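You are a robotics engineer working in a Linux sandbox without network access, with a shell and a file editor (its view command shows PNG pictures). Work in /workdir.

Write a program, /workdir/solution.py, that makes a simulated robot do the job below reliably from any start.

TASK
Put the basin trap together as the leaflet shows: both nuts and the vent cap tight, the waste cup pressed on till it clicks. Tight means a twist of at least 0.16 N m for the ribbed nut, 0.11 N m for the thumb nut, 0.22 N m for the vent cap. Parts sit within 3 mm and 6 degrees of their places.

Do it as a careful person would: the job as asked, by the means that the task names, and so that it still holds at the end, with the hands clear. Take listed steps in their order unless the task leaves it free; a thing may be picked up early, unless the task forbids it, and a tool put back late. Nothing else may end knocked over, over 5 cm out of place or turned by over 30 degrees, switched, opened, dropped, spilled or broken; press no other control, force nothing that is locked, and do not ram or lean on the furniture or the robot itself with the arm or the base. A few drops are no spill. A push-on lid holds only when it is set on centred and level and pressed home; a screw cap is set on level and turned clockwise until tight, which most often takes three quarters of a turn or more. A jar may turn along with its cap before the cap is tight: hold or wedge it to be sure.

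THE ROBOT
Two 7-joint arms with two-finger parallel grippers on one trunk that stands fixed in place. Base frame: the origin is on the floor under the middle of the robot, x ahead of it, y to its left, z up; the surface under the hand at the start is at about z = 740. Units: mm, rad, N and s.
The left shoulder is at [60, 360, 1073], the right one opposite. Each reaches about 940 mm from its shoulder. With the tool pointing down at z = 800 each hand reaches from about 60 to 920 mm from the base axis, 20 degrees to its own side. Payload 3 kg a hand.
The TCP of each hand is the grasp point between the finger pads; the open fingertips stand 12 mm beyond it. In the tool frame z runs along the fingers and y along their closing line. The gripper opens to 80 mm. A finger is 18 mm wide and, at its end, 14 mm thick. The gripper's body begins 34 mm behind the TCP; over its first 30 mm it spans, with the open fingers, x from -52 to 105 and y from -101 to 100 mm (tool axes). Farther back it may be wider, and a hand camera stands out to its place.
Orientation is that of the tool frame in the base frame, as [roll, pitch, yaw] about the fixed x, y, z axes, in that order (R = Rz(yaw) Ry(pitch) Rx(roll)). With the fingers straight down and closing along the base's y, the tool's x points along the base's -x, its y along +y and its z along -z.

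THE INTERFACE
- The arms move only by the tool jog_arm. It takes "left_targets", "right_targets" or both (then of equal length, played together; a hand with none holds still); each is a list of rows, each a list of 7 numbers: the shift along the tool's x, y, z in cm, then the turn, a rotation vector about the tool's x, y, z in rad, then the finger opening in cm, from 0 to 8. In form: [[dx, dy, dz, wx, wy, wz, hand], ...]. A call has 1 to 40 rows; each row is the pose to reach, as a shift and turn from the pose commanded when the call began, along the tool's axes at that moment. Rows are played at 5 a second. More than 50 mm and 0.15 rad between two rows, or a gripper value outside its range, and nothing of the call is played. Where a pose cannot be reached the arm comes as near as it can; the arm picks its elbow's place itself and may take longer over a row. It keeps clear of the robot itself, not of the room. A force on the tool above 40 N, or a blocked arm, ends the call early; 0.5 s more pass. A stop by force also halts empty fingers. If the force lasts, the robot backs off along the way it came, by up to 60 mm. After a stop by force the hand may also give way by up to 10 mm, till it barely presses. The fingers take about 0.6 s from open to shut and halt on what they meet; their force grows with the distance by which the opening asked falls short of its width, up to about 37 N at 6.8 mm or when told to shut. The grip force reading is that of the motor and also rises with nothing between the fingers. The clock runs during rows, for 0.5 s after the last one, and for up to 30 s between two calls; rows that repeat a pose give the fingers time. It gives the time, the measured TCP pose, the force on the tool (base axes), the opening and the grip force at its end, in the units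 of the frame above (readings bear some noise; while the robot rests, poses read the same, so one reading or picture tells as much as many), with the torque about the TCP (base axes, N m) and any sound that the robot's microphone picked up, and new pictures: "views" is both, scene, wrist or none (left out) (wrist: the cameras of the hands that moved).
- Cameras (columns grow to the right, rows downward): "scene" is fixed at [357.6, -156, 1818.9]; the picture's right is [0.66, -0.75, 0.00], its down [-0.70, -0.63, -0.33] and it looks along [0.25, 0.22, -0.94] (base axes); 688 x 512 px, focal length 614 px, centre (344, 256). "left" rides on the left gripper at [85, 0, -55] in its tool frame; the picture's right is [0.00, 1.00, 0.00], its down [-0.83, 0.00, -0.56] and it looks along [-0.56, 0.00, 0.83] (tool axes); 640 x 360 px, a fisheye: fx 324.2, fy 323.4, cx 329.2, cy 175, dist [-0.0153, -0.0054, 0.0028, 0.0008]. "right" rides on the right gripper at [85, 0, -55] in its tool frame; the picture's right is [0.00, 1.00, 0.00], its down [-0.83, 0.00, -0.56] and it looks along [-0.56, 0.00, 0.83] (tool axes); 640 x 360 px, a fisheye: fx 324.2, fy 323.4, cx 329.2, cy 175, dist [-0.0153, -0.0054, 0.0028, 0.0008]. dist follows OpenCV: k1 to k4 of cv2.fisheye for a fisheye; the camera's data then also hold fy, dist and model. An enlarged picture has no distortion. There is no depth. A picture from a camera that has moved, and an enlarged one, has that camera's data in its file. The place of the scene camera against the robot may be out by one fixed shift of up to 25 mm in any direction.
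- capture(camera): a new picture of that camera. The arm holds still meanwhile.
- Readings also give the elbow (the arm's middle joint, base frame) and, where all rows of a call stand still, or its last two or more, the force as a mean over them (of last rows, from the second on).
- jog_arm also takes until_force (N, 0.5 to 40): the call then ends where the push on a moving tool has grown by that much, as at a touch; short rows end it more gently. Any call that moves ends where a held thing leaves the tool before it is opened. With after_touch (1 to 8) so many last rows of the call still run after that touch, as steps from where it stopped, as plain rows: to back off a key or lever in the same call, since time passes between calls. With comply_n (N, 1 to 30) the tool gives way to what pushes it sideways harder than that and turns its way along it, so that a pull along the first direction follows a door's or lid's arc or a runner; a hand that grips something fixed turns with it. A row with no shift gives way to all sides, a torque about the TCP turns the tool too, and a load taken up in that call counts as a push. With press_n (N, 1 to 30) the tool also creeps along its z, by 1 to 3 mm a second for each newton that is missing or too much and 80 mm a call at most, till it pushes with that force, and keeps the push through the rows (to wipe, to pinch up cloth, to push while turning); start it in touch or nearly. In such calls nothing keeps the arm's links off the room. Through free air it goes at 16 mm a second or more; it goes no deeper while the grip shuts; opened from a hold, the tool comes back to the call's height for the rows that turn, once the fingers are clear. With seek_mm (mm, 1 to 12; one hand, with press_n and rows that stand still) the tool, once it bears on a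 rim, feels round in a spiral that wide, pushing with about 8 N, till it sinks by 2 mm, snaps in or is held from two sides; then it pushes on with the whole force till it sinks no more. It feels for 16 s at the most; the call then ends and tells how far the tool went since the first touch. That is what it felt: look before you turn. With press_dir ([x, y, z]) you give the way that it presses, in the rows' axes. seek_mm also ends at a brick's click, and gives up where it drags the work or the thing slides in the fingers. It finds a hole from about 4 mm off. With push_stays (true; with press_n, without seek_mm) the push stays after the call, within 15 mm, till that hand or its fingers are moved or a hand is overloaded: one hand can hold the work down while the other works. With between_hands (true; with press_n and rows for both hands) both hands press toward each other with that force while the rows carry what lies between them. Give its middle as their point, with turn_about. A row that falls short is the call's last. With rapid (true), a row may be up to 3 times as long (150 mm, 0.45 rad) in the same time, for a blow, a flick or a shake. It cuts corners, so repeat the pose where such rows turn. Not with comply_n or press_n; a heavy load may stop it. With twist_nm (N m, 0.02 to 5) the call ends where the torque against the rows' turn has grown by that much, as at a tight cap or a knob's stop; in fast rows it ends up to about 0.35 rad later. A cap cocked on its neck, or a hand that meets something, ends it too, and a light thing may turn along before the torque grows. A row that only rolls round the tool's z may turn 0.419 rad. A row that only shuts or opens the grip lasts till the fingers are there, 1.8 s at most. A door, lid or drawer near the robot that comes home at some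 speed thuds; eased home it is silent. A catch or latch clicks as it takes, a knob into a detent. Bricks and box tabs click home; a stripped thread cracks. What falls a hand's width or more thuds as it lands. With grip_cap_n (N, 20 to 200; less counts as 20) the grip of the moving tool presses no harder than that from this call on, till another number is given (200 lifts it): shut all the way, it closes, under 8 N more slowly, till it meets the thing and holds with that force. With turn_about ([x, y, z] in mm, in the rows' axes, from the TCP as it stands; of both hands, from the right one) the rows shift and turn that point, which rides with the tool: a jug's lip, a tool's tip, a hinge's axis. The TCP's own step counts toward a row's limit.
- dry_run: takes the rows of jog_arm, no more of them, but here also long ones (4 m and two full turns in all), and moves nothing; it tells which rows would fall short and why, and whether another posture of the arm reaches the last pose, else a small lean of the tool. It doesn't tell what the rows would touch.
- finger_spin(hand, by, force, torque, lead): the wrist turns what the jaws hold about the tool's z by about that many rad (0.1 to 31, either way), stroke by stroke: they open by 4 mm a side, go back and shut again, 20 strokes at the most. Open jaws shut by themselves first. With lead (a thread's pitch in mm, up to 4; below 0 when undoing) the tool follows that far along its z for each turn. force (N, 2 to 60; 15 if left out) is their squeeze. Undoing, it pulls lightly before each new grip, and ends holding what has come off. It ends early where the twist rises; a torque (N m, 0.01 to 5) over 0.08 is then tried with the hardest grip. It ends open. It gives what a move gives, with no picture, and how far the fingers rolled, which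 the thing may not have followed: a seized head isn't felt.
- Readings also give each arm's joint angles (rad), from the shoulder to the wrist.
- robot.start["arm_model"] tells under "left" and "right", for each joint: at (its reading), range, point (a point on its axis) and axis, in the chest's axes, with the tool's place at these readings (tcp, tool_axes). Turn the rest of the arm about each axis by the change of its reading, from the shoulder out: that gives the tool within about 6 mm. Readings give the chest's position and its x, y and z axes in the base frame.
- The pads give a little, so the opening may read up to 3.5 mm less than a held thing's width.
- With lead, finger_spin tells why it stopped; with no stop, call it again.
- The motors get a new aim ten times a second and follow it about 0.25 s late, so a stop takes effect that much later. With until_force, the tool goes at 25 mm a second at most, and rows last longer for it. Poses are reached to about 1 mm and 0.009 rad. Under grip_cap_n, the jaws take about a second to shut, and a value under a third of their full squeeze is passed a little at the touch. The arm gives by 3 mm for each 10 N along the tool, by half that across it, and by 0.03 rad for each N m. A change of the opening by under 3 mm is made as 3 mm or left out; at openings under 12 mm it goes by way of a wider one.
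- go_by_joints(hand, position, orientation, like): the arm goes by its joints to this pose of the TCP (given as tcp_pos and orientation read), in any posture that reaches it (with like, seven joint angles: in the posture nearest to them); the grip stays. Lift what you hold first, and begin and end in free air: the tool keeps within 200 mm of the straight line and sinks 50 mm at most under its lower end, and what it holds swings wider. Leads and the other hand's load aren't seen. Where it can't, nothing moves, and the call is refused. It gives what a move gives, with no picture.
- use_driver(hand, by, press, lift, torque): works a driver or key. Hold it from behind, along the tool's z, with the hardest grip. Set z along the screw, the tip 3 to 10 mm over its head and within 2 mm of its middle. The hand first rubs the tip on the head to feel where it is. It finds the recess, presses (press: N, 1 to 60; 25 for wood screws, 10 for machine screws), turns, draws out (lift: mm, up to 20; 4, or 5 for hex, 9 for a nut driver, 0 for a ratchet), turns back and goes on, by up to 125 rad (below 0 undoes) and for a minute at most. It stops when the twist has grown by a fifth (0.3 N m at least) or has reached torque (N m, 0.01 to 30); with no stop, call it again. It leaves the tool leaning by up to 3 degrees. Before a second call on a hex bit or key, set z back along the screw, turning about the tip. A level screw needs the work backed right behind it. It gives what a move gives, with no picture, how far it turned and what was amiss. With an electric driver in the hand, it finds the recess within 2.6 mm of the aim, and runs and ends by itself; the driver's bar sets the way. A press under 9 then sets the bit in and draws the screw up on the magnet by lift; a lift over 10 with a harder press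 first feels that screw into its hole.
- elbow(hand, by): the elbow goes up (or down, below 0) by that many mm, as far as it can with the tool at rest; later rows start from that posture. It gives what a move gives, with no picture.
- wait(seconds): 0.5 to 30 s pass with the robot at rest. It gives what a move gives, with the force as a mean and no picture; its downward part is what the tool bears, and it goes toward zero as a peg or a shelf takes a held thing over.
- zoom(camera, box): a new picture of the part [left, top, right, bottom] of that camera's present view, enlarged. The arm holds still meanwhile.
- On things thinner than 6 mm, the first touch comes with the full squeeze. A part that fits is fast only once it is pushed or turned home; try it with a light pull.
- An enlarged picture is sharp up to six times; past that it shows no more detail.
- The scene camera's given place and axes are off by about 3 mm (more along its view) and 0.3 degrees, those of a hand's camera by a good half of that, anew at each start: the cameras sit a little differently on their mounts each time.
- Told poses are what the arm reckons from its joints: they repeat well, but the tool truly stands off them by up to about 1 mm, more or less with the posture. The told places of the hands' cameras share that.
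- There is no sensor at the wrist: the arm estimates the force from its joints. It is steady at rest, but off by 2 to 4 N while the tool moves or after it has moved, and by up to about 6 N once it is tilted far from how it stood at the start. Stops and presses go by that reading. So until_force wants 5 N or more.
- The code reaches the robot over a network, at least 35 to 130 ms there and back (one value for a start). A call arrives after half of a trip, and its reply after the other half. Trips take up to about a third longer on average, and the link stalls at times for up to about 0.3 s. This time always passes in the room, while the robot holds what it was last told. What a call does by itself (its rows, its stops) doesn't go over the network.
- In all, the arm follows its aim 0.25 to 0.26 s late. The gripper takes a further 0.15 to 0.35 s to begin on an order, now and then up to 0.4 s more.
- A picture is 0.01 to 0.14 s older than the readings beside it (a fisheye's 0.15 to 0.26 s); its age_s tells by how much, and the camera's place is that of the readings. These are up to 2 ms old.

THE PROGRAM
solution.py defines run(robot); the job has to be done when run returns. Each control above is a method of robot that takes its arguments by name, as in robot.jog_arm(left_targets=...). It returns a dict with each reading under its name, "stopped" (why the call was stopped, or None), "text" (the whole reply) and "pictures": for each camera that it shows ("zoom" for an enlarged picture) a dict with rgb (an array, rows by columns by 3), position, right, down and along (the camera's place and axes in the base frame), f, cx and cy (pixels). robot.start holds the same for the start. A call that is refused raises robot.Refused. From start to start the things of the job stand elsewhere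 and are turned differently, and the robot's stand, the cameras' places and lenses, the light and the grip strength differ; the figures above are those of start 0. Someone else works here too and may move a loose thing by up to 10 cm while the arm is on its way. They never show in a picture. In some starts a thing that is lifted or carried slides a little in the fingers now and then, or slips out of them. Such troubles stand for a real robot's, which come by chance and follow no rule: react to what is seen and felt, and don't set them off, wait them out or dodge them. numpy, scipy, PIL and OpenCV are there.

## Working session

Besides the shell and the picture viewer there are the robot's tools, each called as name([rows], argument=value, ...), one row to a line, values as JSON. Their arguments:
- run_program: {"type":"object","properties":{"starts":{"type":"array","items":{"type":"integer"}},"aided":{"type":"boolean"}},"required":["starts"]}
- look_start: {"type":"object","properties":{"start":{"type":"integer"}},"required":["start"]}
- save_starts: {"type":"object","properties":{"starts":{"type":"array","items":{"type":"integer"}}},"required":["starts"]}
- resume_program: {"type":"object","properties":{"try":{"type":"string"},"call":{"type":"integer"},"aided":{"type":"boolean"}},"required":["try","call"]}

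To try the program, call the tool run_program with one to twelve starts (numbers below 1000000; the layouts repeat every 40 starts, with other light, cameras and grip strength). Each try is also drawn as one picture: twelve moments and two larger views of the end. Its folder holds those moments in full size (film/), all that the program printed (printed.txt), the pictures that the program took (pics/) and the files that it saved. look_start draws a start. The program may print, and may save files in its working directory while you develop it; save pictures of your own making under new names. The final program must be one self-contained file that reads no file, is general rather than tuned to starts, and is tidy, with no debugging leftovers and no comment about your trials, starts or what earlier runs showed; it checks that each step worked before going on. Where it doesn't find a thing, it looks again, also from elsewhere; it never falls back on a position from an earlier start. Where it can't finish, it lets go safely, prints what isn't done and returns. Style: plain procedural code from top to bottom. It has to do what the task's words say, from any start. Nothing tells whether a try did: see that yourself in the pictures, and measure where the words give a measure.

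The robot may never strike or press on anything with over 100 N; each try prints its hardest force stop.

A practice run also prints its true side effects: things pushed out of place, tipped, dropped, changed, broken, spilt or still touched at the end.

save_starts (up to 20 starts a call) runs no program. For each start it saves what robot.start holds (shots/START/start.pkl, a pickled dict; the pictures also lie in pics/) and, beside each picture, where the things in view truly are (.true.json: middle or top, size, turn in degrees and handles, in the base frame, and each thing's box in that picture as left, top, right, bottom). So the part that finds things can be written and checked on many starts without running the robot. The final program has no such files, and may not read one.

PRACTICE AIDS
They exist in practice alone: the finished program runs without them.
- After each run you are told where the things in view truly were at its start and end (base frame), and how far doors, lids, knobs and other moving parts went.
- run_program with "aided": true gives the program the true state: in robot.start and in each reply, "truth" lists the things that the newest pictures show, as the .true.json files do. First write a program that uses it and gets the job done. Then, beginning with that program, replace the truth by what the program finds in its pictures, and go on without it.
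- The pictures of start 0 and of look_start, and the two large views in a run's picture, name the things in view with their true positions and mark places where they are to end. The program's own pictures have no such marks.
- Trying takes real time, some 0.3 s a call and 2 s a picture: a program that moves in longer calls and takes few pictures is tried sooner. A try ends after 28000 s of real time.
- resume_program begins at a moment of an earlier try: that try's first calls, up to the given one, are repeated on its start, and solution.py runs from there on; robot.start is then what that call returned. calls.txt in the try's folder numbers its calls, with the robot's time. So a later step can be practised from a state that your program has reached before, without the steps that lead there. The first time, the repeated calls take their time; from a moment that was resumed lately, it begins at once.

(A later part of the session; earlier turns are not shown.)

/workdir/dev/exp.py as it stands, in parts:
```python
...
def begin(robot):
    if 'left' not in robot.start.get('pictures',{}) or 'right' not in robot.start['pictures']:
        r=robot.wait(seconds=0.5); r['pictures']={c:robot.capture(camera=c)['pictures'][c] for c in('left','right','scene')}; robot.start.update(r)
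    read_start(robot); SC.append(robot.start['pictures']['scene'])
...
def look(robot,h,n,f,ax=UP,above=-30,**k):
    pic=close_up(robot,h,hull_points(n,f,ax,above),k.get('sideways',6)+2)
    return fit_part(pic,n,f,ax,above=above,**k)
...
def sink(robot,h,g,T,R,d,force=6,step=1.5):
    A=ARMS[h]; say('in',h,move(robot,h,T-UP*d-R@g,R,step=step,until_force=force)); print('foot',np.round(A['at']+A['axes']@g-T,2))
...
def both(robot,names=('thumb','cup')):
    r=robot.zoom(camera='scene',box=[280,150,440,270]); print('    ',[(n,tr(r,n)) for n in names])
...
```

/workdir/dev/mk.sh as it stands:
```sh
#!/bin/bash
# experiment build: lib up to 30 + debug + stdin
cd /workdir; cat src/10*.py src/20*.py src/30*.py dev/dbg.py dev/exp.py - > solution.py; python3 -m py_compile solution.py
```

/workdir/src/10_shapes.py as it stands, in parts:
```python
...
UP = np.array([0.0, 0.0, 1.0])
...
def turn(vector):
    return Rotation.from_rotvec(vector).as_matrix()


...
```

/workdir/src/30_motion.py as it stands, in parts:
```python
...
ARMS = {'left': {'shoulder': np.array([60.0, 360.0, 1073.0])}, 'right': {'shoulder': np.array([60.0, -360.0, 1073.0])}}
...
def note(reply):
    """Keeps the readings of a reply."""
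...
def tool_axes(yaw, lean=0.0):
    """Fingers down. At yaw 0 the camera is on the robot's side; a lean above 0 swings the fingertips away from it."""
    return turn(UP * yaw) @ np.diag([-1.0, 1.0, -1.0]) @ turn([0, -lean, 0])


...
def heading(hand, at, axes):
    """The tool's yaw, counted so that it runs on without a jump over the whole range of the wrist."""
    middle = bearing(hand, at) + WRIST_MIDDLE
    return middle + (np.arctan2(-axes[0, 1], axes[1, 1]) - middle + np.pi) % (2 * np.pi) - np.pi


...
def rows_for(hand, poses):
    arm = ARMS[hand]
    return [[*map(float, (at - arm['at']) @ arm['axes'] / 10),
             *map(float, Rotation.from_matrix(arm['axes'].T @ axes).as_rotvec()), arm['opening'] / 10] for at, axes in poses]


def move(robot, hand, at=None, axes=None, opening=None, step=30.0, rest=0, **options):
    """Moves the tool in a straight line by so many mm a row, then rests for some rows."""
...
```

resume_program(try="015_start11", call=295, aided=true)

```text
start 11: the program ran to its end; ended at 865 s after 138 calls; force stops 2, the hardest at 47 N; side effects: none; picture: runs/019_start11/film.png
truly, at the start (base frame, mm): inlet pipe middle [477.0, 97.0, 782.0], turned 162.0 degrees; blue washer middle [642.0, 287.0, 761.0], turned -81.0 degrees; red ring middle [606.0, 524.0, 759.0], turned -81.0 degrees; valve seat middle [586.0, -154.0, 752.0], turned -58.0 degrees; valve float middle [475.0, -352.0, 756.0], turned -26.0 degrees; black gasket middle [630.0, 364.0, 760.0], turned -81.0 degrees; strainer middle [617.0, 448.0, 762.0], turned -81.0 degrees; drain cover middle [420.0, -106.0, 751.0], turned -7.0 degrees; ribbed nut middle [817.0, 461.0, 753.0], turned 84.0 degrees; vent cap middle [538.0, -76.0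, 761.0], turned -173.0 degrees; waste cup middle [469.0, 467.0, 774.0], turned -5.0 degrees; thumb nut middle [526.0, -230.0, 746.0], turned 77.0 degrees; ribbed board middle [624.0, 404.0, 748.0], turned -81.0 degrees; leaflet middle [837.0, -59.0, 873.0], turned -92.0 degrees
truly, at the end (base frame, mm): inlet pipe middle [590.0, 115.0, 877.0], turned -12.0 degrees; red ring middle [590.0, 25.0, 870.0], turned -79.0 degrees; black gasket middle [591.0, 115.0, 943.0], turned -37.0 degrees; strainer middle [591.0, 115.0, 952.0], turned -71.0 degrees; drain cover middle [420.0, -106.0, 751.0], turned -7.0 degrees; ribbed nut middle [590.0, 115.0, 864.0], turned 87.0 degrees; vent cap middle [590.0, 25.0, 893.0], turned -176.0 degrees; waste cup middle [590.0, 115.0, 934.0], turned 50.0 degrees; thumb nut middle [590.0, 115.0, 967.0], turned 75.0 degrees; leaflet middle [837.0, -59.0, 873.0], turned -92.0 degrees; ribbed board middle [624.0, 404.0, 748.0], turned -81.0 degrees
3 23.9] dT 0.00 [-1.73   2.077] None None
     [('thumb', [([592.0, 115.0, 967.0], 75.0, 1)]), ('cup', [([591.0, 115.0, 934.0], 49.0, 1)])]
7 rolled 0.00 total 7.9 z0 962.1 [591.9 115.  962.1] [-2.  -0.5  0. ] dT 0.00 [-1.723  2.077] None None
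     [('thumb', [([592.0, 115.0, 967.0], 75.0, 1)]), ('cup', [([591.0, 115.0, 934.0], 49.0, 1)])]
8 rolled 0.00 total 7.9 z0 962.2 [591.9 115.  962.2] [-2.1 -0.5  0. ] dT -0.01 [-1.723  2.077] None None
     [('thumb', [([592.0, 115.0, 967.0], 75.0, 1)]), ('cup', [([591.0, 115.0, 934.0], 50.0, 1)])]
9 rolled 0.00 total 7.9 z0 962.2 [591.8 115.1 962.2] [-1.9 -0.7  0.2] dT 0.00 [-1.723  2.077] None None
     [('thumb', [([592.0, 115.0, 967.0], 75.0, 1)]), ('cup', [([591.0, 115.0, 934.0], 50.0, 1)])]
10 rolled 0.00 total 7.9 z0 962.2 [591.8 115.1 962.2] [-2.  -0.6  0. ] dT 0.00 [-1.723  2.077] None None
     [('thumb', [([592.0, 115.0, 967.0], 75.0, 1)]), ('cup', [([591.0, 115.0, 934.0], 50.0, 1)])]
11 rolled 0.00 total 7.9 z0 962.2 [591.8 115.1 962.2] [-2.1 -0.6  0.1] dT 0.00 [-1.723  2.077] None None
     [('thumb', [([592.0, 115.0, 967.0], 75.0, 1)]), ('cup', [([591.0, 115.0, 934.0], 50.0, 1)])]
12 rolled 0.00 total 7.9 z0 962.2 [591.8 115.1 962.2] [-1.9 -0.4  0.3] dT 0.00 [-1.723  2.077] None None
     [('thumb', [([592.0, 115.0, 967.0], 75.0, 1)]), ('cup', [([591.0, 115.0, 934.0], 50.0, 1)])]
13 rolled 0.00 total 7.9 z0 962.1 [591.8 115.1 962.1] [-1.9 -0.8  0.2] dT 0.00 [-1.723  2.077] None None
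     [('thumb', [([592.0, 115.0, 967.0], 75.0, 1)]), ('cup', [([591.0, 115.0, 934.0], 50.0, 1)])]
14 rolled 0.00 total 7.9 z0 962.1 [591.8 115.1 962.1] [-1.7 -0.6  0.3] dT 0.00 [-1.723  2.077] None None
     [('thumb', [([592.0, 115.0, 967.0], 75.0, 1)]), ('cup', [([591.0, 115.0, 934.0], 50.0, 1)])]
15 rolled 0.00 total 7.9 z0 962.2 [591.7 115.1 962.2] [-2.  -0.5  0. ] dT 0.00 [-1.723  2.077] None None
     [('thumb', [([592.0, 115.0, 967.0], 75.0, 1)]), ('cup', [([591.0, 115.0, 934.0], 50.0, 1)])]
twist cap 0.002:0.61 0.012:0.73 0.023:0.85 0.033:0.57 0.044:0.45 0.056:0.43 0.067:0.42 0.079:0.53 0.089:0.79 0.100:0.69 0.114:0.76 0.128:0.66 released: 0.57 [([590.0, 25.0, 893.0], -177.0, 0)]
twist cap 0.002:0.03 0.002:-0.20 0.002:0.06 0.003:-0.41 0.003:0.00 0.004:-0.41 0.003:0.21 0.003:-0.45 0.003:-0.17 0.004:-0.16 0.004:0.12 0.004:-0.43 0.004:-0.01 0.004:-0.20 0.004:0.04 0.004:-0.43 0.004:0.24 0.004:0.13 0.004:-0.12 0.004:-0.26 0.003:-0.36 0.004:-0.18 0.004:-0.03 0.004:-0.21 released: -0.26 [([590.0, 25.0, 893.0], -176.0, 0)]
```

```bash
cd /workdir && cut -c1-600 runs/019_start11/printed.txt
```

```text
[590.8 115.6 977.1] 23.4
     [('thumb', [([590.0, 116.0, 969.0], 77.0, 0)]), ('cup', [([590.0, 116.0, 934.0], -5.0, 0)])]
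0 rolled 3.00 total 3.0 z0 976.6 [592.5 116.9 973.6] [-3.5 -5.8 25.2] dT 0.04 [0.22  0.515] None None
     [('thumb', [([593.0, 117.0, 969.0], -89.0, 2)]), ('cup', [([592.0, 117.0, 934.0], -5.0, 2)])]
1 rolled 3.01 total 6.0 z0 973.8 [591.7 116.2 971.8] [-2.9 -3.7 25.8] dT 0.17 [0.194 0.506] None None
     [('thumb', [([591.0, 116.0, 968.0], -117.0, 0)]), ('cup', [([591.0, 116.0, 934.0], 141.0, 0)])]
2 rolled 3.00 total 9.0 z0 972.3 [591.5 116.3 969.3] [-1.4 -2.5 24.8] dT 0.04 [0.178 0.494] None None
     [('thumb', [([590.0, 116.0, 967.0], -142.0, 0)]), ('cup', [([590.0, 116.0, 934.0], -68.0, 0)])]
3 rolled 3.00 total 12.0 z0 971.8 [591.1 116.6 969.8] [-3.  -2.9 24.9] dT 0.11 [0.164 0.49 ] None None
     [('thumb', [([591.0, 116.0, 967.0], -160.0, 1)]), ('cup', [([591.0, 116.0, 934.0], 85.0, 1)])]
4 rolled -4.11 total 7.9 z0 962.4 [592.5 114.2 961.6] [-3.2  1.   2.8] dT 0.10 [-1.173  2.077] stopped in row 20 (right hand): the force on the tool passed its limit at 47 N (the readings are from after the stop); the commanded pose is now the measured one None
     [('thumb', [([593.0, 115.0, 967.0], 76.0, 1)]), ('cup', [([592.0, 115.0, 934.0], 51.0, 1)])]
5 rolled -0.00 total 7.9 z0 962.5 [592.  114.3 962.3] [-4.2 -2.1 23.6] dT 0.00 [-1.738  2.066] None None
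     [('thumb', [([592.0, 115.0, 967.0], 76.0, 1)]), ('cup', [([592.0, 115.0, 934.0], 50.0, 1)])]
6 rolled 0.01 total 7.9 z0 962.4 [591.4 114.6 962.2] [-5.5 -2.3 23.9] dT 0.00 [-1.73   2.077] None None
     [('thumb', [([592.0, 115.0, 967.0], 75.0, 1)]), ('cup', [([591.0, 115.0, 934.0], 49.0, 1)])]
7 rolled 0.00 total 7.9 z0 962.1 [591.9 115.  962.1] [-2.  -0.5  0. ] dT 0.00 [-1.723  2.077] None None
     [('thumb', [([592.0, 115.0, 967.0], 75.0, 1)]), ('cup', [([591.0, 115.0, 934.0], 49.0, 1)])]
8 rolled 0.00 total 7.9 z0 962.2 [591.9 115.  962.2] [-2.1 -0.5  0. ] dT -0.01 [-1.723  2.077] None None
     [('thumb', [([592.0, 115.0, 967.0], 75.0, 1)]), ('cup', [([591.0, 115.0, 934.0], 50.0, 1)])]
9 rolled 0.00 total 7.9 z0 962.2 [591.8 115.1 962.2] [-1.9 -0.7  0.2] dT 0.00 [-1.723  2.077] None None
     [('thumb', [([592.0, 115.0, 967.0], 75.0, 1)]), ('cup', [([591.0, 115.0, 934.0], 50.0, 1)])]
10 rolled 0.00 total 7.9 z0 962.2 [591.8 115.1 962.2] [-2.  -0.6  0. ] dT 0.00 [-1.723  2.077] None None
     [('thumb', [([592.0, 115.0, 967.0], 75.0, 1)]), ('cup', [([591.0, 115.0, 934.0], 50.0, 1)])]
11 rolled 0.00 total 7.9 z0 962.2 [591.8 115.1 962.2] [-2.1 -0.6  0.1] dT 0.00 [-1.723  2.077] None None
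     [('thumb', [([592.0, 115.0, 967.0], 75.0, 1)]), ('cup', [([591.0, 115.0, 934.0], 50.0, 1)])]
12 rolled 0.00 total 7.9 z0 962.2 [591.8 115.1 962.2] [-1.9 -0.4  0.3] dT 0.00 [-1.723  2.077] None None
     [('thumb', [([592.0, 115.0, 967.0], 75.0, 1)]), ('cup', [([591.0, 115.0, 934.0], 50.0, 1)])]
13 rolled 0.00 total 7.9 z0 962.1 [591.8 115.1 962.1] [-1.9 -0.8  0.2] dT 0.00 [-1.723  2.077] None None
     [('thumb', [([592.0, 115.0, 967.0], 75.0, 1)]), ('cup', [([591.0, 115.0, 934.0], 50.0, 1)])]
14 rolled 0.00 total 7.9 z0 962.1 [591.8 115.1 962.1] [-1.7 -0.6  0.3] dT 0.00 [-1.723  2.077] None None
     [('thumb', [([592.0, 115.0, 967.0], 75.0, 1)]), ('cup', [([591.0, 115.0, 934.0], 50.0, 1)])]
15 rolled 0.00 total 7.9 z0 962.2 [591.7 115.1 962.2] [-2.  -0.5  0. ] dT 0.00 [-1.723  2.077] None None
     [('thumb', [([592.0, 115.0, 967.0], 75.0, 1)]), ('cup', [([591.0, 115.0, 934.0], 50.0, 1)])]
twist cap 0.002:0.61 0.012:0.73 0.023:0.85 0.033:0.57 0.044:0.45 0.056:0.43 0.067:0.42 0.079:0.53 0.089:0.79 0.100:0.69 0.114:0.76 0.128:0.66 released: 0.57 [([590.0, 25.0, 893.0], -177.0, 0)]
twist cap 0.002:0.03 0.002:-0.20 0.002:0.06 0.003:-0.41 0.003:0.00 0.004:-0.41 0.003:0.21 0.003:-0.45 0.003:-0.17 0.004:-0.16 0.004:0.12 0.004:-0.43 0.004:-0.01 0.004:-0.20 0.004:0.04 0.004:-0.43 0.004:0.24 0.004:0.13 0.004:-0.12 0.004:-0.26 0.003:-0.36 0.004:-0.18 0.004:-0.03 0.004:-0.21 released: -0.26 [([590.0, 25.0, 893.0], -176.0, 0)]
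```

```bash
cd /workdir
dev/mk.sh <<'EOF'
def run(robot):
    begin(robot); h='right'; A=ARMS[h]; print(A['at'],A['width']); both(robot)
    P=np.array([590.4,115.3,976.9]); turned=0
    for k in range(15):
        P[2]=max(976.9-turned/6.283*1.25,971.5)
        move(robot,h,opening=36,rest=2) if k==0 else None
        move(robot,h,P,tool_axes(3.3),rest=2)
        r=move(robot,h,opening=0,rest=3); y0=heading(h,A['at'],A['axes']); T0=r[h+'_ft_torque'][2]; z0=A['at'][2]
        L=A['at']+np.array([4.,0,-2.5]); R=A['axes']
        poses=[(A['at']*.5+L*.5,R),(L,R),(L,R)]+[(L-UP*.03*i,turn(-UP*.15*i)@R) for i in range(1,21)]
        rows=rows_for(h,poses)
        r=note(robot.jog_arm(right_targets=rows,twist_nm=0.3 if k<13 else 1.0)); d=y0-heading(h,A['at'],A['axes']); turned+=d
        print(k,'rolled %.2f total %.1f z0 %.1f'%(d,turned,z0),A['at'],A['force'],'dT %.2f'%(r[h+'_ft_torque'][2]-T0),A['joints'][[2,6]],r['stopped'],r.get('heard'))
        back=(np.array([-4.,0,3.])@A['axes']/10*(0 if r['stopped'] else 1)).tolist()
        note(robot.jog_arm(right_targets=[back+[0,0,0,0]]*2+[back+[0,0,0,3.6]]*3)); A['opening']=36
        both(robot,('thumb','cup','strainer'))
    move(robot,h,P+UP*40,opening=70,rest=3); look(robot,h,'thumb',np.array([590,115,957.]))
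EOF
```

```text
(no output)
```

resume_program(try="015_start11", call=295, aided=true)

```text
start 11: the program ran to its end; ended at 914 s after 98 calls; force stops 0; side effects: none; picture: runs/020_start11/film.png
truly, at the start (base frame, mm): inlet pipe middle [477.0, 97.0, 782.0], turned 162.0 degrees; blue washer middle [642.0, 287.0, 761.0], turned -81.0 degrees; red ring middle [606.0, 524.0, 759.0], turned -81.0 degrees; valve seat middle [586.0, -154.0, 752.0], turned -58.0 degrees; valve float middle [475.0, -352.0, 756.0], turned -26.0 degrees; black gasket middle [630.0, 364.0, 760.0], turned -81.0 degrees; strainer middle [617.0, 448.0, 762.0], turned -81.0 degrees; drain cover middle [420.0, -106.0, 751.0], turned -7.0 degrees; ribbed nut middle [817.0, 461.0, 753.0], turned 84.0 degrees; vent cap middle [538.0, -76.0, 761.0], turned -173.0 degrees; waste cup middle [469.0, 467.0, 774.0], turned -5.0 degrees; thumb nut middle [526.0, -230.0, 746.0], turned 77.0 degrees; ribbed board middle [624.0, 404.0, 748.0], turned -81.0 degrees; leaflet middle [837.0, -59.0, 873.0], turned -92.0 degrees
truly, at the end (base frame, mm): inlet pipe middle [590.0, 115.0, 877.0], turned -134.0 degrees; red ring middle [590.0, 25.0, 870.0], turned -77.0 degrees; black gasket middle [590.0, 115.0, 943.0], turned -155.0 degrees; strainer middle [590.0, 115.0, 951.0], turned -148.0 degrees; drain cover middle [420.0, -106.0, 751.0], turned -7.0 degrees; ribbed nut middle [590.0, 115.0, 864.0], turned 87.0 degrees; vent cap middle [590.0, 25.0, 893.0], turned -175.0 degrees; waste cup middle [590.0, 115.0, 934.0], turned -72.0 degrees; thumb nut middle [590.0, 115.0, 963.0], turned 15.0 degrees; ribbed board middle [624.0, 404.0, 748.0], turned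 -81.0 degrees; leaflet middle [837.0, -59.0, 873.0], turned -92.0 degrees
, 115.0, 966.0], 124.0, 0)]), ('cup', [([590.0, 115.0, 934.0], -17.0, 0)]), ('strainer', [([590.0, 115.0, 952.0], -93.0, 0)])]
6 rolled 3.00 total 21.0 z0 973.3 [594.2 115.1 973. ] [-1.  -1.5  3.5] dT 0.10 [0.229 0.51 ] None None
     [('thumb', [([589.0, 115.0, 966.0], -49.0, 0)]), ('cup', [([589.0, 115.0, 934.0], -24.0, 0)]), ('strainer', [([590.0, 115.0, 952.0], -99.0, 0)])]
7 rolled 3.00 total 24.0 z0 973.2 [594.9 115.8 973.1] [-2.8 -2.4  5.6] dT 0.17 [0.197 0.506] None None
     [('thumb', [([589.0, 115.0, 965.0], 139.0, 0)]), ('cup', [([589.0, 115.0, 934.0], -29.0, 0)]), ('strainer', [([590.0, 115.0, 952.0], -105.0, 0)])]
8 rolled 3.00 total 27.0 z0 972.6 [594.1 115.4 972. ] [-2.8 -2.5  5.4] dT -0.10 [0.204 0.506] None None
     [('thumb', [([589.0, 115.0, 965.0], -30.0, 0)]), ('cup', [([589.0, 115.0, 934.0], -31.0, 0)]), ('strainer', [([590.0, 115.0, 952.0], -106.0, 0)])]
9 rolled 3.00 total 30.0 z0 972.2 [594.4 114.6 971.7] [-1.6 -2.   5.7] dT -0.12 [0.209 0.499] None None
     [('thumb', [([589.0, 115.0, 964.0], 156.0, 0)]), ('cup', [([589.0, 115.0, 934.0], -34.0, 0)]), ('strainer', [([590.0, 115.0, 952.0], -109.0, 0)])]
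10 rolled 3.00 total 33.0 z0 971.3 [594.  115.1 970.7] [-2.  -2.8  4.8] dT 0.09 [0.215 0.503] None None
     [('thumb', [([589.0, 115.0, 964.0], -17.0, 0)]), ('cup', [([589.0, 115.0, 934.0], -35.0, 0)]), ('strainer', [([590.0, 115.0, 952.0], -111.0, 0)])]
11 rolled 3.00 total 36.0 z0 971.8 [593.9 115.7 971.4] [-1.4 -3.2  4.9] dT 0.18 [0.192 0.501] None None
     [('thumb', [([589.0, 115.0, 963.0], 171.0, 0)]), ('cup', [([589.0, 115.0, 934.0], -37.0, 0)]), ('strainer', [([590.0, 115.0, 952.0], -113.0, 0)])]
12 rolled 2.99 total 39.0 z0 971.4 [593.8 115.9 971.2] [-3.6 -2.7  5.2] dT 0.13 [0.202 0.497] None None
     [('thumb', [([589.0, 115.0, 963.0], 1.0, 0)]), ('cup', [([589.0, 115.0, 934.0], -100.0, 0)]), ('strainer', [([590.0, 115.0, 952.0], -176.0, 0)])]
13 rolled 3.00 total 42.0 z0 970.7 [593.9 115.3 971. ] [-2.7 -1.9  3.8] dT -0.03 [0.182 0.49 ] None None
     [('thumb', [([589.0, 116.0, 963.0], -173.0, 0)]), ('cup', [([589.0, 116.0, 934.0], 93.0, 0)]), ('strainer', [([589.0, 116.0, 951.0], 17.0, 0)])]
14 rolled 2.99 total 45.0 z0 971.9 [593.9 115.8 971.9] [-4.1 -3.   5.7] dT 0.14 [0.194 0.494] None None
     [('thumb', [([590.0, 115.0, 963.0], 15.0, 0)]), ('cup', [([590.0, 115.0, 934.0], -72.0, 0)]), ('strainer', [([590.0, 115.0, 951.0], -148.0, 0)])]
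   fit 1 thumb [589.85 116.31 958.63] d [-0.1  1.3  1.6] tilt [0. 0.] 0.89
```

```bash
cd /workdir && cut -c1-250 runs/020_start11/printed.txt
```

```text
[590.8 115.6 977.1] 23.4
     [('thumb', [([590.0, 116.0, 969.0], 77.0, 0)]), ('cup', [([590.0, 116.0, 934.0], -5.0, 0)])]
0 rolled 3.00 total 3.0 z0 977.1 [594.9 115.5 976.6] [-1.2 -0.3  2.4] dT 0.02 [0.227 0.51 ] None None
     [('thumb', [([590.0, 115.0, 968.0], -92.0, 0)]), ('cup', [([590.0, 115.0, 934.0], -6.0, 0)]), ('strainer', [([590.0, 116.0, 952.0], -81.0, 0)])]
1 rolled 3.00 total 6.0 z0 977.4 [594.3 115.  977. ] [-2.2 -3.3  5.3] dT 0.11 [0.225 0.513] None None
     [('thumb', [([590.0, 115.0, 968.0], 94.0, 0)]), ('cup', [([590.0, 115.0, 934.0], -8.0, 0)]), ('strainer', [([590.0, 115.0, 952.0], -84.0, 0)])]
2 rolled 3.00 total 9.0 z0 975.8 [594.2 114.9 975.2] [-4.7 -2.8  4.1] dT -0.05 [0.225 0.51 ] None None
     [('thumb', [([590.0, 115.0, 968.0], -80.0, 0)]), ('cup', [([590.0, 115.0, 934.0], -10.0, 0)]), ('strainer', [([590.0, 115.0, 952.0], -85.0, 0)])]
3 rolled 3.00 total 12.0 z0 975.5 [593.9 115.4 974.9] [-1.  -1.   5.7] dT -0.09 [0.225 0.515] None None
     [('thumb', [([590.0, 115.0, 967.0], 108.0, 0)]), ('cup', [([590.0, 115.0, 934.0], -12.0, 0)]), ('strainer', [([590.0, 115.0, 952.0], -88.0, 0)])]
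4 rolled 3.00 total 15.0 z0 974.2 [593.8 115.4 973.8] [-2.8 -0.9  5.2] dT -0.01 [0.229 0.506] None None
     [('thumb', [([590.0, 115.0, 967.0], -61.0, 0)]), ('cup', [([590.0, 115.0, 934.0], -14.0, 0)]), ('strainer', [([590.0, 115.0, 952.0], -90.0, 0)])]
5 rolled 3.00 total 18.0 z0 974.2 [593.9 115.2 973.6] [-2.3 -1.3  5.6] dT 0.16 [0.227 0.513] None None
     [('thumb', [([590.0, 115.0, 966.0], 124.0, 0)]), ('cup', [([590.0, 115.0, 934.0], -17.0, 0)]), ('strainer', [([590.0, 115.0, 952.0], -93.0, 0)])]
6 rolled 3.00 total 21.0 z0 973.3 [594.2 115.1 973. ] [-1.  -1.5  3.5] dT 0.10 [0.229 0.51 ] None None
     [('thumb', [([589.0, 115.0, 966.0], -49.0, 0)]), ('cup', [([589.0, 115.0, 934.0], -24.0, 0)]), ('strainer', [([590.0, 115.0, 952.0], -99.0, 0)])]
7 rolled 3.00 total 24.0 z0 973.2 [594.9 115.8 973.1] [-2.8 -2.4  5.6] dT 0.17 [0.197 0.506] None None
     [('thumb', [([589.0, 115.0, 965.0], 139.0, 0)]), ('cup', [([589.0, 115.0, 934.0], -29.0, 0)]), ('strainer', [([590.0, 115.0, 952.0], -105.0, 0)])]
8 rolled 3.00 total 27.0 z0 972.6 [594.1 115.4 972. ] [-2.8 -2.5  5.4] dT -0.10 [0.204 0.506] None None
     [('thumb', [([589.0, 115.0, 965.0], -30.0, 0)]), ('cup', [([589.0, 115.0, 934.0], -31.0, 0)]), ('strainer', [([590.0, 115.0, 952.0], -106.0, 0)])]
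9 rolled 3.00 total 30.0 z0 972.2 [594.4 114.6 971.7] [-1.6 -2.   5.7] dT -0.12 [0.209 0.499] None None
     [('thumb', [([589.0, 115.0, 964.0], 156.0, 0)]), ('cup', [([589.0, 115.0, 934.0], -34.0, 0)]), ('strainer', [([590.0, 115.0, 952.0], -109.0, 0)])]
10 rolled 3.00 total 33.0 z0 971.3 [594.  115.1 970.7] [-2.  -2.8  4.8] dT 0.09 [0.215 0.503] None None
     [('thumb', [([589.0, 115.0, 964.0], -17.0, 0)]), ('cup', [([589.0, 115.0, 934.0], -35.0, 0)]), ('strainer', [([590.0, 115.0, 952.0], -111.0, 0)])]
11 rolled 3.00 total 36.0 z0 971.8 [593.9 115.7 971.4] [-1.4 -3.2  4.9] dT 0.18 [0.192 0.501] None None
     [('thumb', [([589.0, 115.0, 963.0], 171.0, 0)]), ('cup', [([589.0, 115.0, 934.0], -37.0, 0)]), ('strainer', [([590.0, 115.0, 952.0], -113.0, 0)])]
12 rolled 2.99 total 39.0 z0 971.4 [593.8 115.9 971.2] [-3.6 -2.7  5.2] dT 0.13 [0.202 0.497] None None
     [('thumb', [([589.0, 115.0, 963.0], 1.0, 0)]), ('cup', [([589.0, 115.0, 934.0], -100.0, 0)]), ('strainer', [([590.0, 115.0, 952.0], -176.0, 0)])]
13 rolled 3.00 total 42.0 z0 970.7 [593.9 115.3 971. ] [-2.7 -1.9  3.8] dT -0.03 [0.182 0.49 ] None None
     [('thumb', [([589.0, 116.0, 963.0], -173.0, 0)]), ('cup', [([589.0, 116.0, 934.0], 93.0, 0)]), ('strainer', [([589.0, 116.0, 951.0], 17.0, 0)])]
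14 rolled 2.99 total 45.0 z0 971.9 [593.9 115.8 971.9] [-4.1 -3.   5.7] dT 0.14 [0.194 0.494] None None
     [('thumb', [([590.0, 115.0, 963.0], 15.0, 0)]), ('cup', [([590.0, 115.0, 934.0], -72.0, 0)]), ('strainer', [([590.0, 115.0, 951.0], -148.0, 0)])]
   fit 1 thumb [589.85 116.31 958.63] d [-0.1  1.3  1.6] tilt [0. 0.] 0.89
```

```bash
cd /workdir
dev/mk.sh <<'EOF'
def run(robot):
    begin(robot); out=[]; truth={}
    for t in robot.start.get('truth',[]): truth[t['name']]=t
    for h,s in (('left',1),('right',-1)):
        for x,y,lean in ((500,170,-.35),(720,170,-.35),(720,480,-.3),(500,480,-.35)):
            move(robot,h,np.array([x,s*y,1110.]),tool_axes(0,lean),rest=3,step=40)
            r=robot.capture(camera=h); p=dict(r['pictures'][h]); p['rgb']=cv2.imencode('.png',p['rgb'])[1]; p['hand']=h; p['at']=ARMS[h]['at']; p['axes']=ARMS[h]['axes']; out.append(p)
            for t in r.get('truth',[]): truth[t['name']]=t
    _pk.dump(dict(pics=out,truth=truth),open('survey.pkl','wb'))
EOF
```

```text
(no output)
```

run_program(starts=[0,1,2,3,4,5,6,7,8,9], aided=true)

```text
start 0: the program ran to its end; ended at 21 s after 16 calls; force stops 0; side effects: none; picture: runs/021_start0/film.png
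truly, at the start (base frame, mm): inlet pipe middle [583.0, 31.0, 782.0], turned -175.0 degrees; blue washer middle [606.0, 263.0, 761.0], turned -116.0 degrees; red ring middle [710.0, 480.0, 759.0], turned -116.0 degrees; valve seat middle [567.0, -47.0, 752.0], turned -84.0 degrees; valve float middle [631.0, 144.0, 756.0], turned -103.0 degrees; black gasket middle [640.0, 334.0, 760.0], turned -116.0 degrees; strainer middle [677.0, 411.0, 762.0], turned -116.0 degrees; drain cover middle [554.0, -300.0, 751.0], turned 44.0 degrees; ribbed nut middle [510.0, 86.0, 753.0], turned -22.0 degrees; vent cap middle [493.0, -217.0, 761.0], turned -15.0 degrees; waste cup middle [807.0, 482.0, 774.0], turned 58.0 degrees; thumb nut middle [780.0, 20.0, 746.0], turned 127.0 degrees; ribbed board middle [657.0, 370.0, 748.0], turned -116.0 degrees
truly, at the end (base frame, mm): inlet pipe middle [583.0, 31.0, 782.0], turned -175.0 degrees; blue washer middle [606.0, 263.0, 761.0], turned -116.0 degrees; red ring middle [710.0, 480.0, 759.0], turned -116.0 degrees; valve seat middle [567.0, -47.0, 752.0], turned -84.0 degrees; valve float middle [631.0, 144.0, 756.0], turned -103.0 degrees; black gasket middle [640.0, 334.0, 760.0], turned -116.0 degrees; strainer middle [677.0, 411.0, 762.0], turned -116.0 degrees; drain cover middle [554.0, -300.0, 751.0], turned 44.0 degrees; ribbed nut middle [510.0, 86.0, 753.0], turned -22.0 degrees; vent cap middle [493.0, -217.0, 761.0], turned -15.0 degrees; waste cup middle [807.0, 482.0, 774.0], turned 58.0 degrees; thumb nut middle [780.0, 20.0, 746.0], turned 127.0 degrees; ribbed board middle [657.0, 370.0, 748.0], turned -116.0 degrees

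start 1: the program ran to its end; ended at 20 s after 16 calls; force stops 0; side effects: none; picture: runs/021_start1/film.png
truly, at the start (base frame, mm): inlet pipe middle [417.0, 343.0, 782.0], turned 98.0 degrees; blue washer middle [631.0, 79.0, 761.0], turned -91.0 degrees; red ring middle [635.0, 319.0, 759.0], turned -91.0 degrees; valve seat middle [688.0, -69.0, 752.0], turned 99.0 degrees; valve float middle [497.0, -141.0, 756.0], turned 135.0 degrees; black gasket middle [632.0, 157.0, 760.0], turned -91.0 degrees; strainer middle [634.0, 242.0, 762.0], turned -91.0 degrees; drain cover middle [624.0, -471.0, 751.0], turned 79.0 degrees; ribbed nut middle [740.0, 192.0, 753.0], turned 164.0 degrees; vent cap middle [426.0, -263.0, 761.0], turned -51.0 degrees; waste cup middle [526.0, 279.0, 774.0], turned 92.0 degrees; thumb nut middle [472.0, -74.0, 746.0], turned 115.0 degrees; ribbed board middle [633.0, 197.0, 748.0], turned -91.0 degrees; leaflet middle [877.0, -193.0, 873.0], turned -81.0 degrees
truly, at the end (base frame, mm): inlet pipe middle [417.0, 343.0, 782.0], turned 98.0 degrees; blue washer middle [631.0, 79.0, 761.0], turned -91.0 degrees; red ring middle [635.0, 319.0, 759.0], turned -91.0 degrees; valve seat middle [688.0, -69.0, 752.0], turned 99.0 degrees; valve float middle [497.0, -141.0, 756.0], turned 135.0 degrees; black gasket middle [632.0, 157.0, 760.0], turned -91.0 degrees; strainer middle [634.0, 242.0, 762.0], turned -91.0 degrees; drain cover middle [624.0, -471.0, 751.0], turned 79.0 degrees; ribbed nut middle [740.0, 192.0, 753.0], turned 164.0 degrees; vent cap middle [426.0, -263.0, 761.0], turned -51.0 degrees; waste cup middle [526.0, 279.0, 774.0], turned 92.0 degrees; thumb nut middle [472.0, -74.0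, 746.0], turned 115.0 degrees

start 2: the program ran to its end; ended at 21 s after 16 calls; force stops 0; side effects: none; picture: runs/021_start2/film.png
truly, at the start (base frame, mm): inlet pipe middle [419.0, -5.0, 782.0], turned 52.0 degrees; blue washer middle [548.0, 205.0, 761.0], turned -99.0 degrees; red ring middle [586.0, 442.0, 759.0], turned -99.0 degrees; valve seat middle [636.0, -21.0, 752.0], turned 173.0 degrees; valve float middle [527.0, -193.0, 756.0], turned -159.0 degrees; black gasket middle [561.0, 282.0, 760.0], turned -99.0 degrees; strainer middle [574.0, 366.0, 762.0], turned -99.0 degrees; drain cover middle [471.0, -295.0, 751.0], turned 120.0 degrees; ribbed nut middle [440.0, 393.0, 753.0], turned 91.0 degrees; vent cap middle [483.0, -404.0, 761.0], turned 56.0 degrees; waste cup middle [433.0, 123.0, 774.0], turned 125.0 degrees; thumb nut middle [562.0, -424.0, 746.0], turned 103.0 degrees; ribbed board middle [567.0, 321.0, 748.0], turned -99.0 degrees
truly, at the end (base frame, mm): inlet pipe middle [419.0, -5.0, 782.0], turned 52.0 degrees; blue washer middle [548.0, 205.0, 761.0], turned -99.0 degrees; red ring middle [586.0, 442.0, 759.0], turned -99.0 degrees; valve seat middle [636.0, -21.0, 752.0], turned 173.0 degrees; valve float middle [527.0, -193.0, 756.0], turned -159.0 degrees; black gasket middle [561.0, 282.0, 760.0], turned -99.0 degrees; strainer middle [574.0, 366.0, 762.0], turned -99.0 degrees; drain cover middle [471.0, -295.0, 751.0], turned 120.0 degrees; ribbed nut middle [440.0, 393.0, 753.0], turned 91.0 degrees; vent cap middle [483.0, -404.0, 761.0], turned 56.0 degrees; waste cup middle [433.0, 123.0, 774.0], turned 125.0 degrees; thumb nut middle [562.0, -424.0, 746.0], turned 103.0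 degrees; ribbed board middle [567.0, 321.0, 748.0], turned -99.0 degrees

start 3: the program ran to its end; ended at 21 s after 16 calls; force stops 0; side effects: none; picture: runs/021_start3/film.png
truly, at the start (base frame, mm): inlet pipe middle [505.0, 311.0, 782.0], turned -123.0 degrees; blue washer middle [618.0, 93.0, 761.0], turned -92.0 degrees; red ring middle [626.0, 333.0, 759.0], turned -92.0 degrees; valve seat middle [478.0, -485.0, 752.0], turned 76.0 degrees; valve float middle [526.0, -445.0, 756.0], turned -44.0 degrees; black gasket middle [620.0, 171.0, 760.0], turned -92.0 degrees; strainer middle [623.0, 256.0, 762.0], turned -92.0 degrees; drain cover middle [568.0, -333.0, 751.0], turned 180.0 degrees; ribbed nut middle [464.0, 1.0, 753.0], turned -99.0 degrees; vent cap middle [408.0, -363.0, 761.0], turned -9.0 degrees; waste cup middle [402.0, 131.0, 774.0], turned 109.0 degrees; thumb nut middle [662.0, -104.0, 746.0], turned 111.0 degrees; ribbed board middle [622.0, 211.0, 748.0], turned -92.0 degrees
truly, at the end (base frame, mm): inlet pipe middle [505.0, 311.0, 782.0], turned -123.0 degrees; blue washer middle [618.0, 93.0, 761.0], turned -92.0 degrees; red ring middle [626.0, 333.0, 759.0], turned -92.0 degrees; valve seat middle [478.0, -485.0, 752.0], turned 76.0 degrees; valve float middle [526.0, -445.0, 756.0], turned -44.0 degrees; black gasket middle [620.0, 171.0, 760.0], turned -92.0 degrees; strainer middle [623.0, 256.0, 762.0], turned -92.0 degrees; drain cover middle [568.0, -333.0, 751.0], turned 180.0 degrees; ribbed nut middle [464.0, 1.0, 753.0], turned -99.0 degrees; vent cap middle [408.0, -363.0, 761.0], turned -9.0 degrees; waste cup middle [402.0, 131.0, 774.0], turned 109.0 degrees; thumb nut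 middle [662.0, -104.0, 746.0], turned 111.0 degrees

start 4: the program ran to its end; ended at 21 s after 16 calls; force stops 0; side effects: none; picture: runs/021_start4/film.png
truly, at the start (base frame, mm): inlet pipe middle [706.0, 130.0, 782.0], turned -123.0 degrees; blue washer middle [740.0, 212.0, 761.0], turned -70.0 degrees; red ring middle [659.0, 438.0, 759.0], turned -70.0 degrees; valve seat middle [611.0, -194.0, 752.0], turned 180.0 degrees; valve float middle [558.0, -59.0, 756.0], turned 3.0 degrees; black gasket middle [714.0, 286.0, 760.0], turned -70.0 degrees; strainer middle [685.0, 366.0, 762.0], turned -70.0 degrees; drain cover middle [748.0, -412.0, 751.0], turned 162.0 degrees; ribbed nut middle [491.0, -75.0, 753.0], turned 37.0 degrees; vent cap middle [684.0, -222.0, 761.0], turned 8.0 degrees; waste cup middle [503.0, 132.0, 774.0], turned -60.0 degrees; thumb nut middle [612.0, -482.0, 746.0], turned -58.0 degrees; ribbed board middle [700.0, 323.0, 748.0], turned -70.0 degrees
truly, at the end (base frame, mm): inlet pipe middle [706.0, 130.0, 782.0], turned -123.0 degrees; blue washer middle [740.0, 212.0, 761.0], turned -70.0 degrees; red ring middle [659.0, 438.0, 759.0], turned -70.0 degrees; valve seat middle [611.0, -194.0, 752.0], turned 180.0 degrees; valve float middle [558.0, -59.0, 756.0], turned 3.0 degrees; black gasket middle [714.0, 286.0, 760.0], turned -70.0 degrees; strainer middle [685.0, 366.0, 762.0], turned -70.0 degrees; drain cover middle [748.0, -412.0, 751.0], turned 162.0 degrees; ribbed nut middle [491.0, -75.0, 753.0], turned 37.0 degrees; vent cap middle [684.0, -222.0, 761.0], turned 8.0 degrees; waste cup middle [503.0, 132.0, 774.0], turned -60.0 degrees; thumb nut middle [612.0, -482.0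, 746.0], turned -58.0 degrees; ribbed board middle [700.0, 323.0, 748.0], turned -70.0 degrees

start 5: the program ran to its end; ended at 22 s after 16 calls; force stops 0; side effects: none; picture: runs/021_start5/film.png
truly, at the start (base frame, mm): inlet pipe middle [428.0, 331.0, 782.0], turned -29.0 degrees; blue washer middle [646.0, 294.0, 761.0], turned -103.0 degrees; red ring middle [700.0, 528.0, 759.0], turned -103.0 degrees; valve seat middle [523.0, -215.0, 752.0], turned -81.0 degrees; valve float middle [699.0, 91.0, 756.0], turned -38.0 degrees; black gasket middle [664.0, 370.0, 760.0], turned -103.0 degrees; strainer middle [683.0, 453.0, 762.0], turned -103.0 degrees; drain cover middle [539.0, -64.0, 751.0], turned 60.0 degrees; ribbed nut middle [515.0, 282.0, 753.0], turned -27.0 degrees; vent cap middle [484.0, 126.0, 761.0], turned 84.0 degrees; waste cup middle [641.0, 650.0, 774.0], turned 142.0 degrees; thumb nut middle [617.0, -255.0, 746.0], turned -89.0 degrees; ribbed board middle [673.0, 409.0, 748.0], turned -103.0 degrees
truly, at the end (base frame, mm): inlet pipe middle [428.0, 331.0, 782.0], turned -29.0 degrees; blue washer middle [646.0, 294.0, 761.0], turned -103.0 degrees; red ring middle [700.0, 528.0, 759.0], turned -103.0 degrees; valve seat middle [523.0, -215.0, 752.0], turned -81.0 degrees; valve float middle [699.0, 91.0, 756.0], turned -38.0 degrees; black gasket middle [664.0, 370.0, 760.0], turned -103.0 degrees; strainer middle [683.0, 453.0, 762.0], turned -103.0 degrees; drain cover middle [539.0, -64.0, 751.0], turned 60.0 degrees; ribbed nut middle [515.0, 282.0, 753.0], turned -27.0 degrees; vent cap middle [484.0, 126.0, 761.0], turned 84.0 degrees; waste cup middle [641.0, 650.0, 774.0], turned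 142.0 degrees; thumb nut middle [617.0, -255.0, 746.0], turned -89.0 degrees; ribbed board middle [673.0, 409.0, 748.0], turned -103.0 degrees

start 6: the program ran to its end; ended at 20 s after 16 calls; force stops 0; side effects: none; picture: runs/021_start6/film.png
truly, at the start (base frame, mm): inlet pipe middle [502.0, 172.0, 782.0], turned 30.0 degrees; blue washer middle [709.0, 171.0, 761.0], turned -99.0 degrees; red ring middle [748.0, 408.0, 759.0], turned -99.0 degrees; valve seat middle [793.0, -298.0, 752.0], turned 85.0 degrees; valve float middle [593.0, -209.0, 756.0], turned 88.0 degrees; black gasket middle [722.0, 248.0, 760.0], turned -99.0 degrees; strainer middle [735.0, 332.0, 762.0], turned -99.0 degrees; drain cover middle [779.0, -95.0, 751.0], turned -153.0 degrees; ribbed nut middle [574.0, 251.0, 753.0], turned 46.0 degrees; vent cap middle [609.0, -138.0, 761.0], turned 1.0 degrees; waste cup middle [593.0, 446.0, 774.0], turned -40.0 degrees; thumb nut middle [461.0, -71.0, 746.0], turned -75.0 degrees; ribbed board middle [728.0, 288.0, 748.0], turned -99.0 degrees
truly, at the end (base frame, mm): inlet pipe middle [502.0, 172.0, 782.0], turned 30.0 degrees; blue washer middle [709.0, 171.0, 761.0], turned -99.0 degrees; red ring middle [748.0, 408.0, 759.0], turned -99.0 degrees; valve seat middle [793.0, -298.0, 752.0], turned 85.0 degrees; valve float middle [593.0, -209.0, 756.0], turned 88.0 degrees; black gasket middle [722.0, 248.0, 760.0], turned -99.0 degrees; strainer middle [735.0, 332.0, 762.0], turned -99.0 degrees; drain cover middle [779.0, -95.0, 751.0], turned -153.0 degrees; ribbed nut middle [574.0, 251.0, 753.0], turned 46.0 degrees; vent cap middle [609.0, -138.0, 761.0], turned 1.0 degrees; waste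 cup middle [593.0, 446.0, 774.0], turned -40.0 degrees; thumb nut middle [461.0, -71.0, 746.0], turned -75.0 degrees

start 7: the program ran to its end; ended at 21 s after 16 calls; force stops 0; side effects: none; picture: runs/021_start7/film.png
truly, at the start (base frame, mm): inlet pipe middle [584.0, 250.0, 782.0], turned -10.0 degrees; blue washer middle [555.0, -51.0, 761.0], turned -102.0 degrees; red ring middle [604.0, 184.0, 759.0], turned -102.0 degrees; valve seat middle [530.0, -398.0, 752.0], turned 51.0 degrees; valve float middle [466.0, -539.0, 756.0], turned 21.0 degrees; black gasket middle [571.0, 25.0, 760.0], turned -102.0 degrees; strainer middle [588.0, 109.0, 762.0], turned -102.0 degrees; drain cover middle [408.0, -382.0, 751.0], turned 51.0 degrees; ribbed nut middle [431.0, 13.0, 753.0], turned -4.0 degrees; vent cap middle [643.0, -345.0, 761.0], turned -32.0 degrees; waste cup middle [383.0, 123.0, 774.0], turned 1.0 degrees; thumb nut middle [362.0, -231.0, 746.0], turned -85.0 degrees
truly, at the end (base frame, mm): inlet pipe middle [584.0, 250.0, 782.0], turned -10.0 degrees; blue washer middle [555.0, -51.0, 761.0], turned -102.0 degrees; red ring middle [604.0, 184.0, 759.0], turned -102.0 degrees; valve seat middle [530.0, -398.0, 752.0], turned 51.0 degrees; valve float middle [466.0, -539.0, 756.0], turned 21.0 degrees; black gasket middle [571.0, 25.0, 760.0], turned -102.0 degrees; strainer middle [588.0, 109.0, 762.0], turned -102.0 degrees; drain cover middle [408.0, -382.0, 751.0], turned 51.0 degrees; ribbed nut middle [431.0, 13.0, 753.0], turned -4.0 degrees; vent cap middle [643.0, -345.0, 761.0], turned -32.0 degrees; waste cup middle [383.0, 123.0, 774.0], turned 1.0 degrees; thumb nut middle [362.0, -231.0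, 746.0], turned -85.0 degrees

start 8: the program ran to its end; ended at 20 s after 16 calls; force stops 0; side effects: none; picture: runs/021_start8/film.png
truly, at the start (base frame, mm): inlet pipe middle [588.0, 406.0, 782.0], turned 39.0 degrees; blue washer middle [716.0, 156.0, 761.0], turned -108.0 degrees; red ring middle [791.0, 384.0, 759.0], turned -108.0 degrees; valve seat middle [826.0, -232.0, 752.0], turned -39.0 degrees; valve float middle [836.0, -118.0, 756.0], turned 28.0 degrees; black gasket middle [740.0, 230.0, 760.0], turned -108.0 degrees; strainer middle [767.0, 311.0, 762.0], turned -108.0 degrees; drain cover middle [667.0, -409.0, 751.0], turned 4.0 degrees; ribbed nut middle [620.0, 167.0, 753.0], turned 85.0 degrees; vent cap middle [646.0, -269.0, 761.0], turned -11.0 degrees; waste cup middle [851.0, 483.0, 774.0], turned 49.0 degrees; thumb nut middle [612.0, -175.0, 746.0], turned 123.0 degrees
truly, at the end (base frame, mm): inlet pipe middle [588.0, 406.0, 782.0], turned 39.0 degrees; blue washer middle [716.0, 156.0, 761.0], turned -108.0 degrees; red ring middle [791.0, 384.0, 759.0], turned -108.0 degrees; valve seat middle [826.0, -232.0, 752.0], turned -39.0 degrees; valve float middle [836.0, -118.0, 756.0], turned 28.0 degrees; black gasket middle [740.0, 230.0, 760.0], turned -108.0 degrees; strainer middle [767.0, 311.0, 762.0], turned -108.0 degrees; drain cover middle [667.0, -409.0, 751.0], turned 4.0 degrees; ribbed nut middle [620.0, 167.0, 753.0], turned 85.0 degrees; vent cap middle [646.0, -269.0, 761.0], turned -11.0 degrees; waste cup middle [851.0, 483.0, 774.0], turned 49.0 degrees; thumb nut middle [612.0, -175.0, 746.0], turned 123.0 degrees

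start 9: the program ran to its end; ended at 22 s after 16 calls; force stops 0; side effects: none; picture: runs/021_start9/film.png
truly, at the start (base frame, mm): inlet pipe middle [671.0, -2.0, 782.0], turned -32.0 degrees; blue washer middle [583.0, 202.0, 761.0], turned -78.0 degrees; red ring middle [534.0, 436.0, 759.0], turned -78.0 degrees; valve seat middle [532.0, -196.0, 752.0], turned -150.0 degrees; valve float middle [402.0, -266.0, 756.0], turned -1.0 degrees; black gasket middle [567.0, 278.0, 760.0], turned -78.0 degrees; strainer middle [550.0, 361.0, 762.0], turned -78.0 degrees; drain cover middle [366.0, -85.0, 751.0], turned 127.0 degrees; ribbed nut middle [770.0, 145.0, 753.0], turned 158.0 degrees; vent cap middle [447.0, -402.0, 761.0], turned -129.0 degrees; waste cup middle [400.0, 152.0, 774.0], turned 175.0 degrees; thumb nut middle [588.0, -215.0, 746.0], turned -39.0 degrees; ribbed board middle [559.0, 317.0, 748.0], turned -78.0 degrees; leaflet middle [841.0, -123.0, 873.0], turned -88.0 degrees
truly, at the end (base frame, mm): inlet pipe middle [671.0, -2.0, 782.0], turned -32.0 degrees; blue washer middle [583.0, 202.0, 761.0], turned -78.0 degrees; red ring middle [534.0, 436.0, 759.0], turned -78.0 degrees; valve seat middle [532.0, -196.0, 752.0], turned -150.0 degrees; valve float middle [402.0, -266.0, 756.0], turned -1.0 degrees; black gasket middle [567.0, 278.0, 760.0], turned -78.0 degrees; strainer middle [550.0, 361.0, 762.0], turned -78.0 degrees; drain cover middle [366.0, -85.0, 751.0], turned 127.0 degrees; ribbed nut middle [770.0, 145.0, 753.0], turned 158.0 degrees; vent cap middle [447.0, -402.0, 761.0], turned -129.0 degrees; waste cup middle [400.0, 152.0, 774.0], turned 175.0 degrees; thumb nut middle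 [588.0, -215.0, 746.0], turned -39.0 degrees; ribbed board middle [559.0, 317.0, 748.0], turned -78.0 degrees
```

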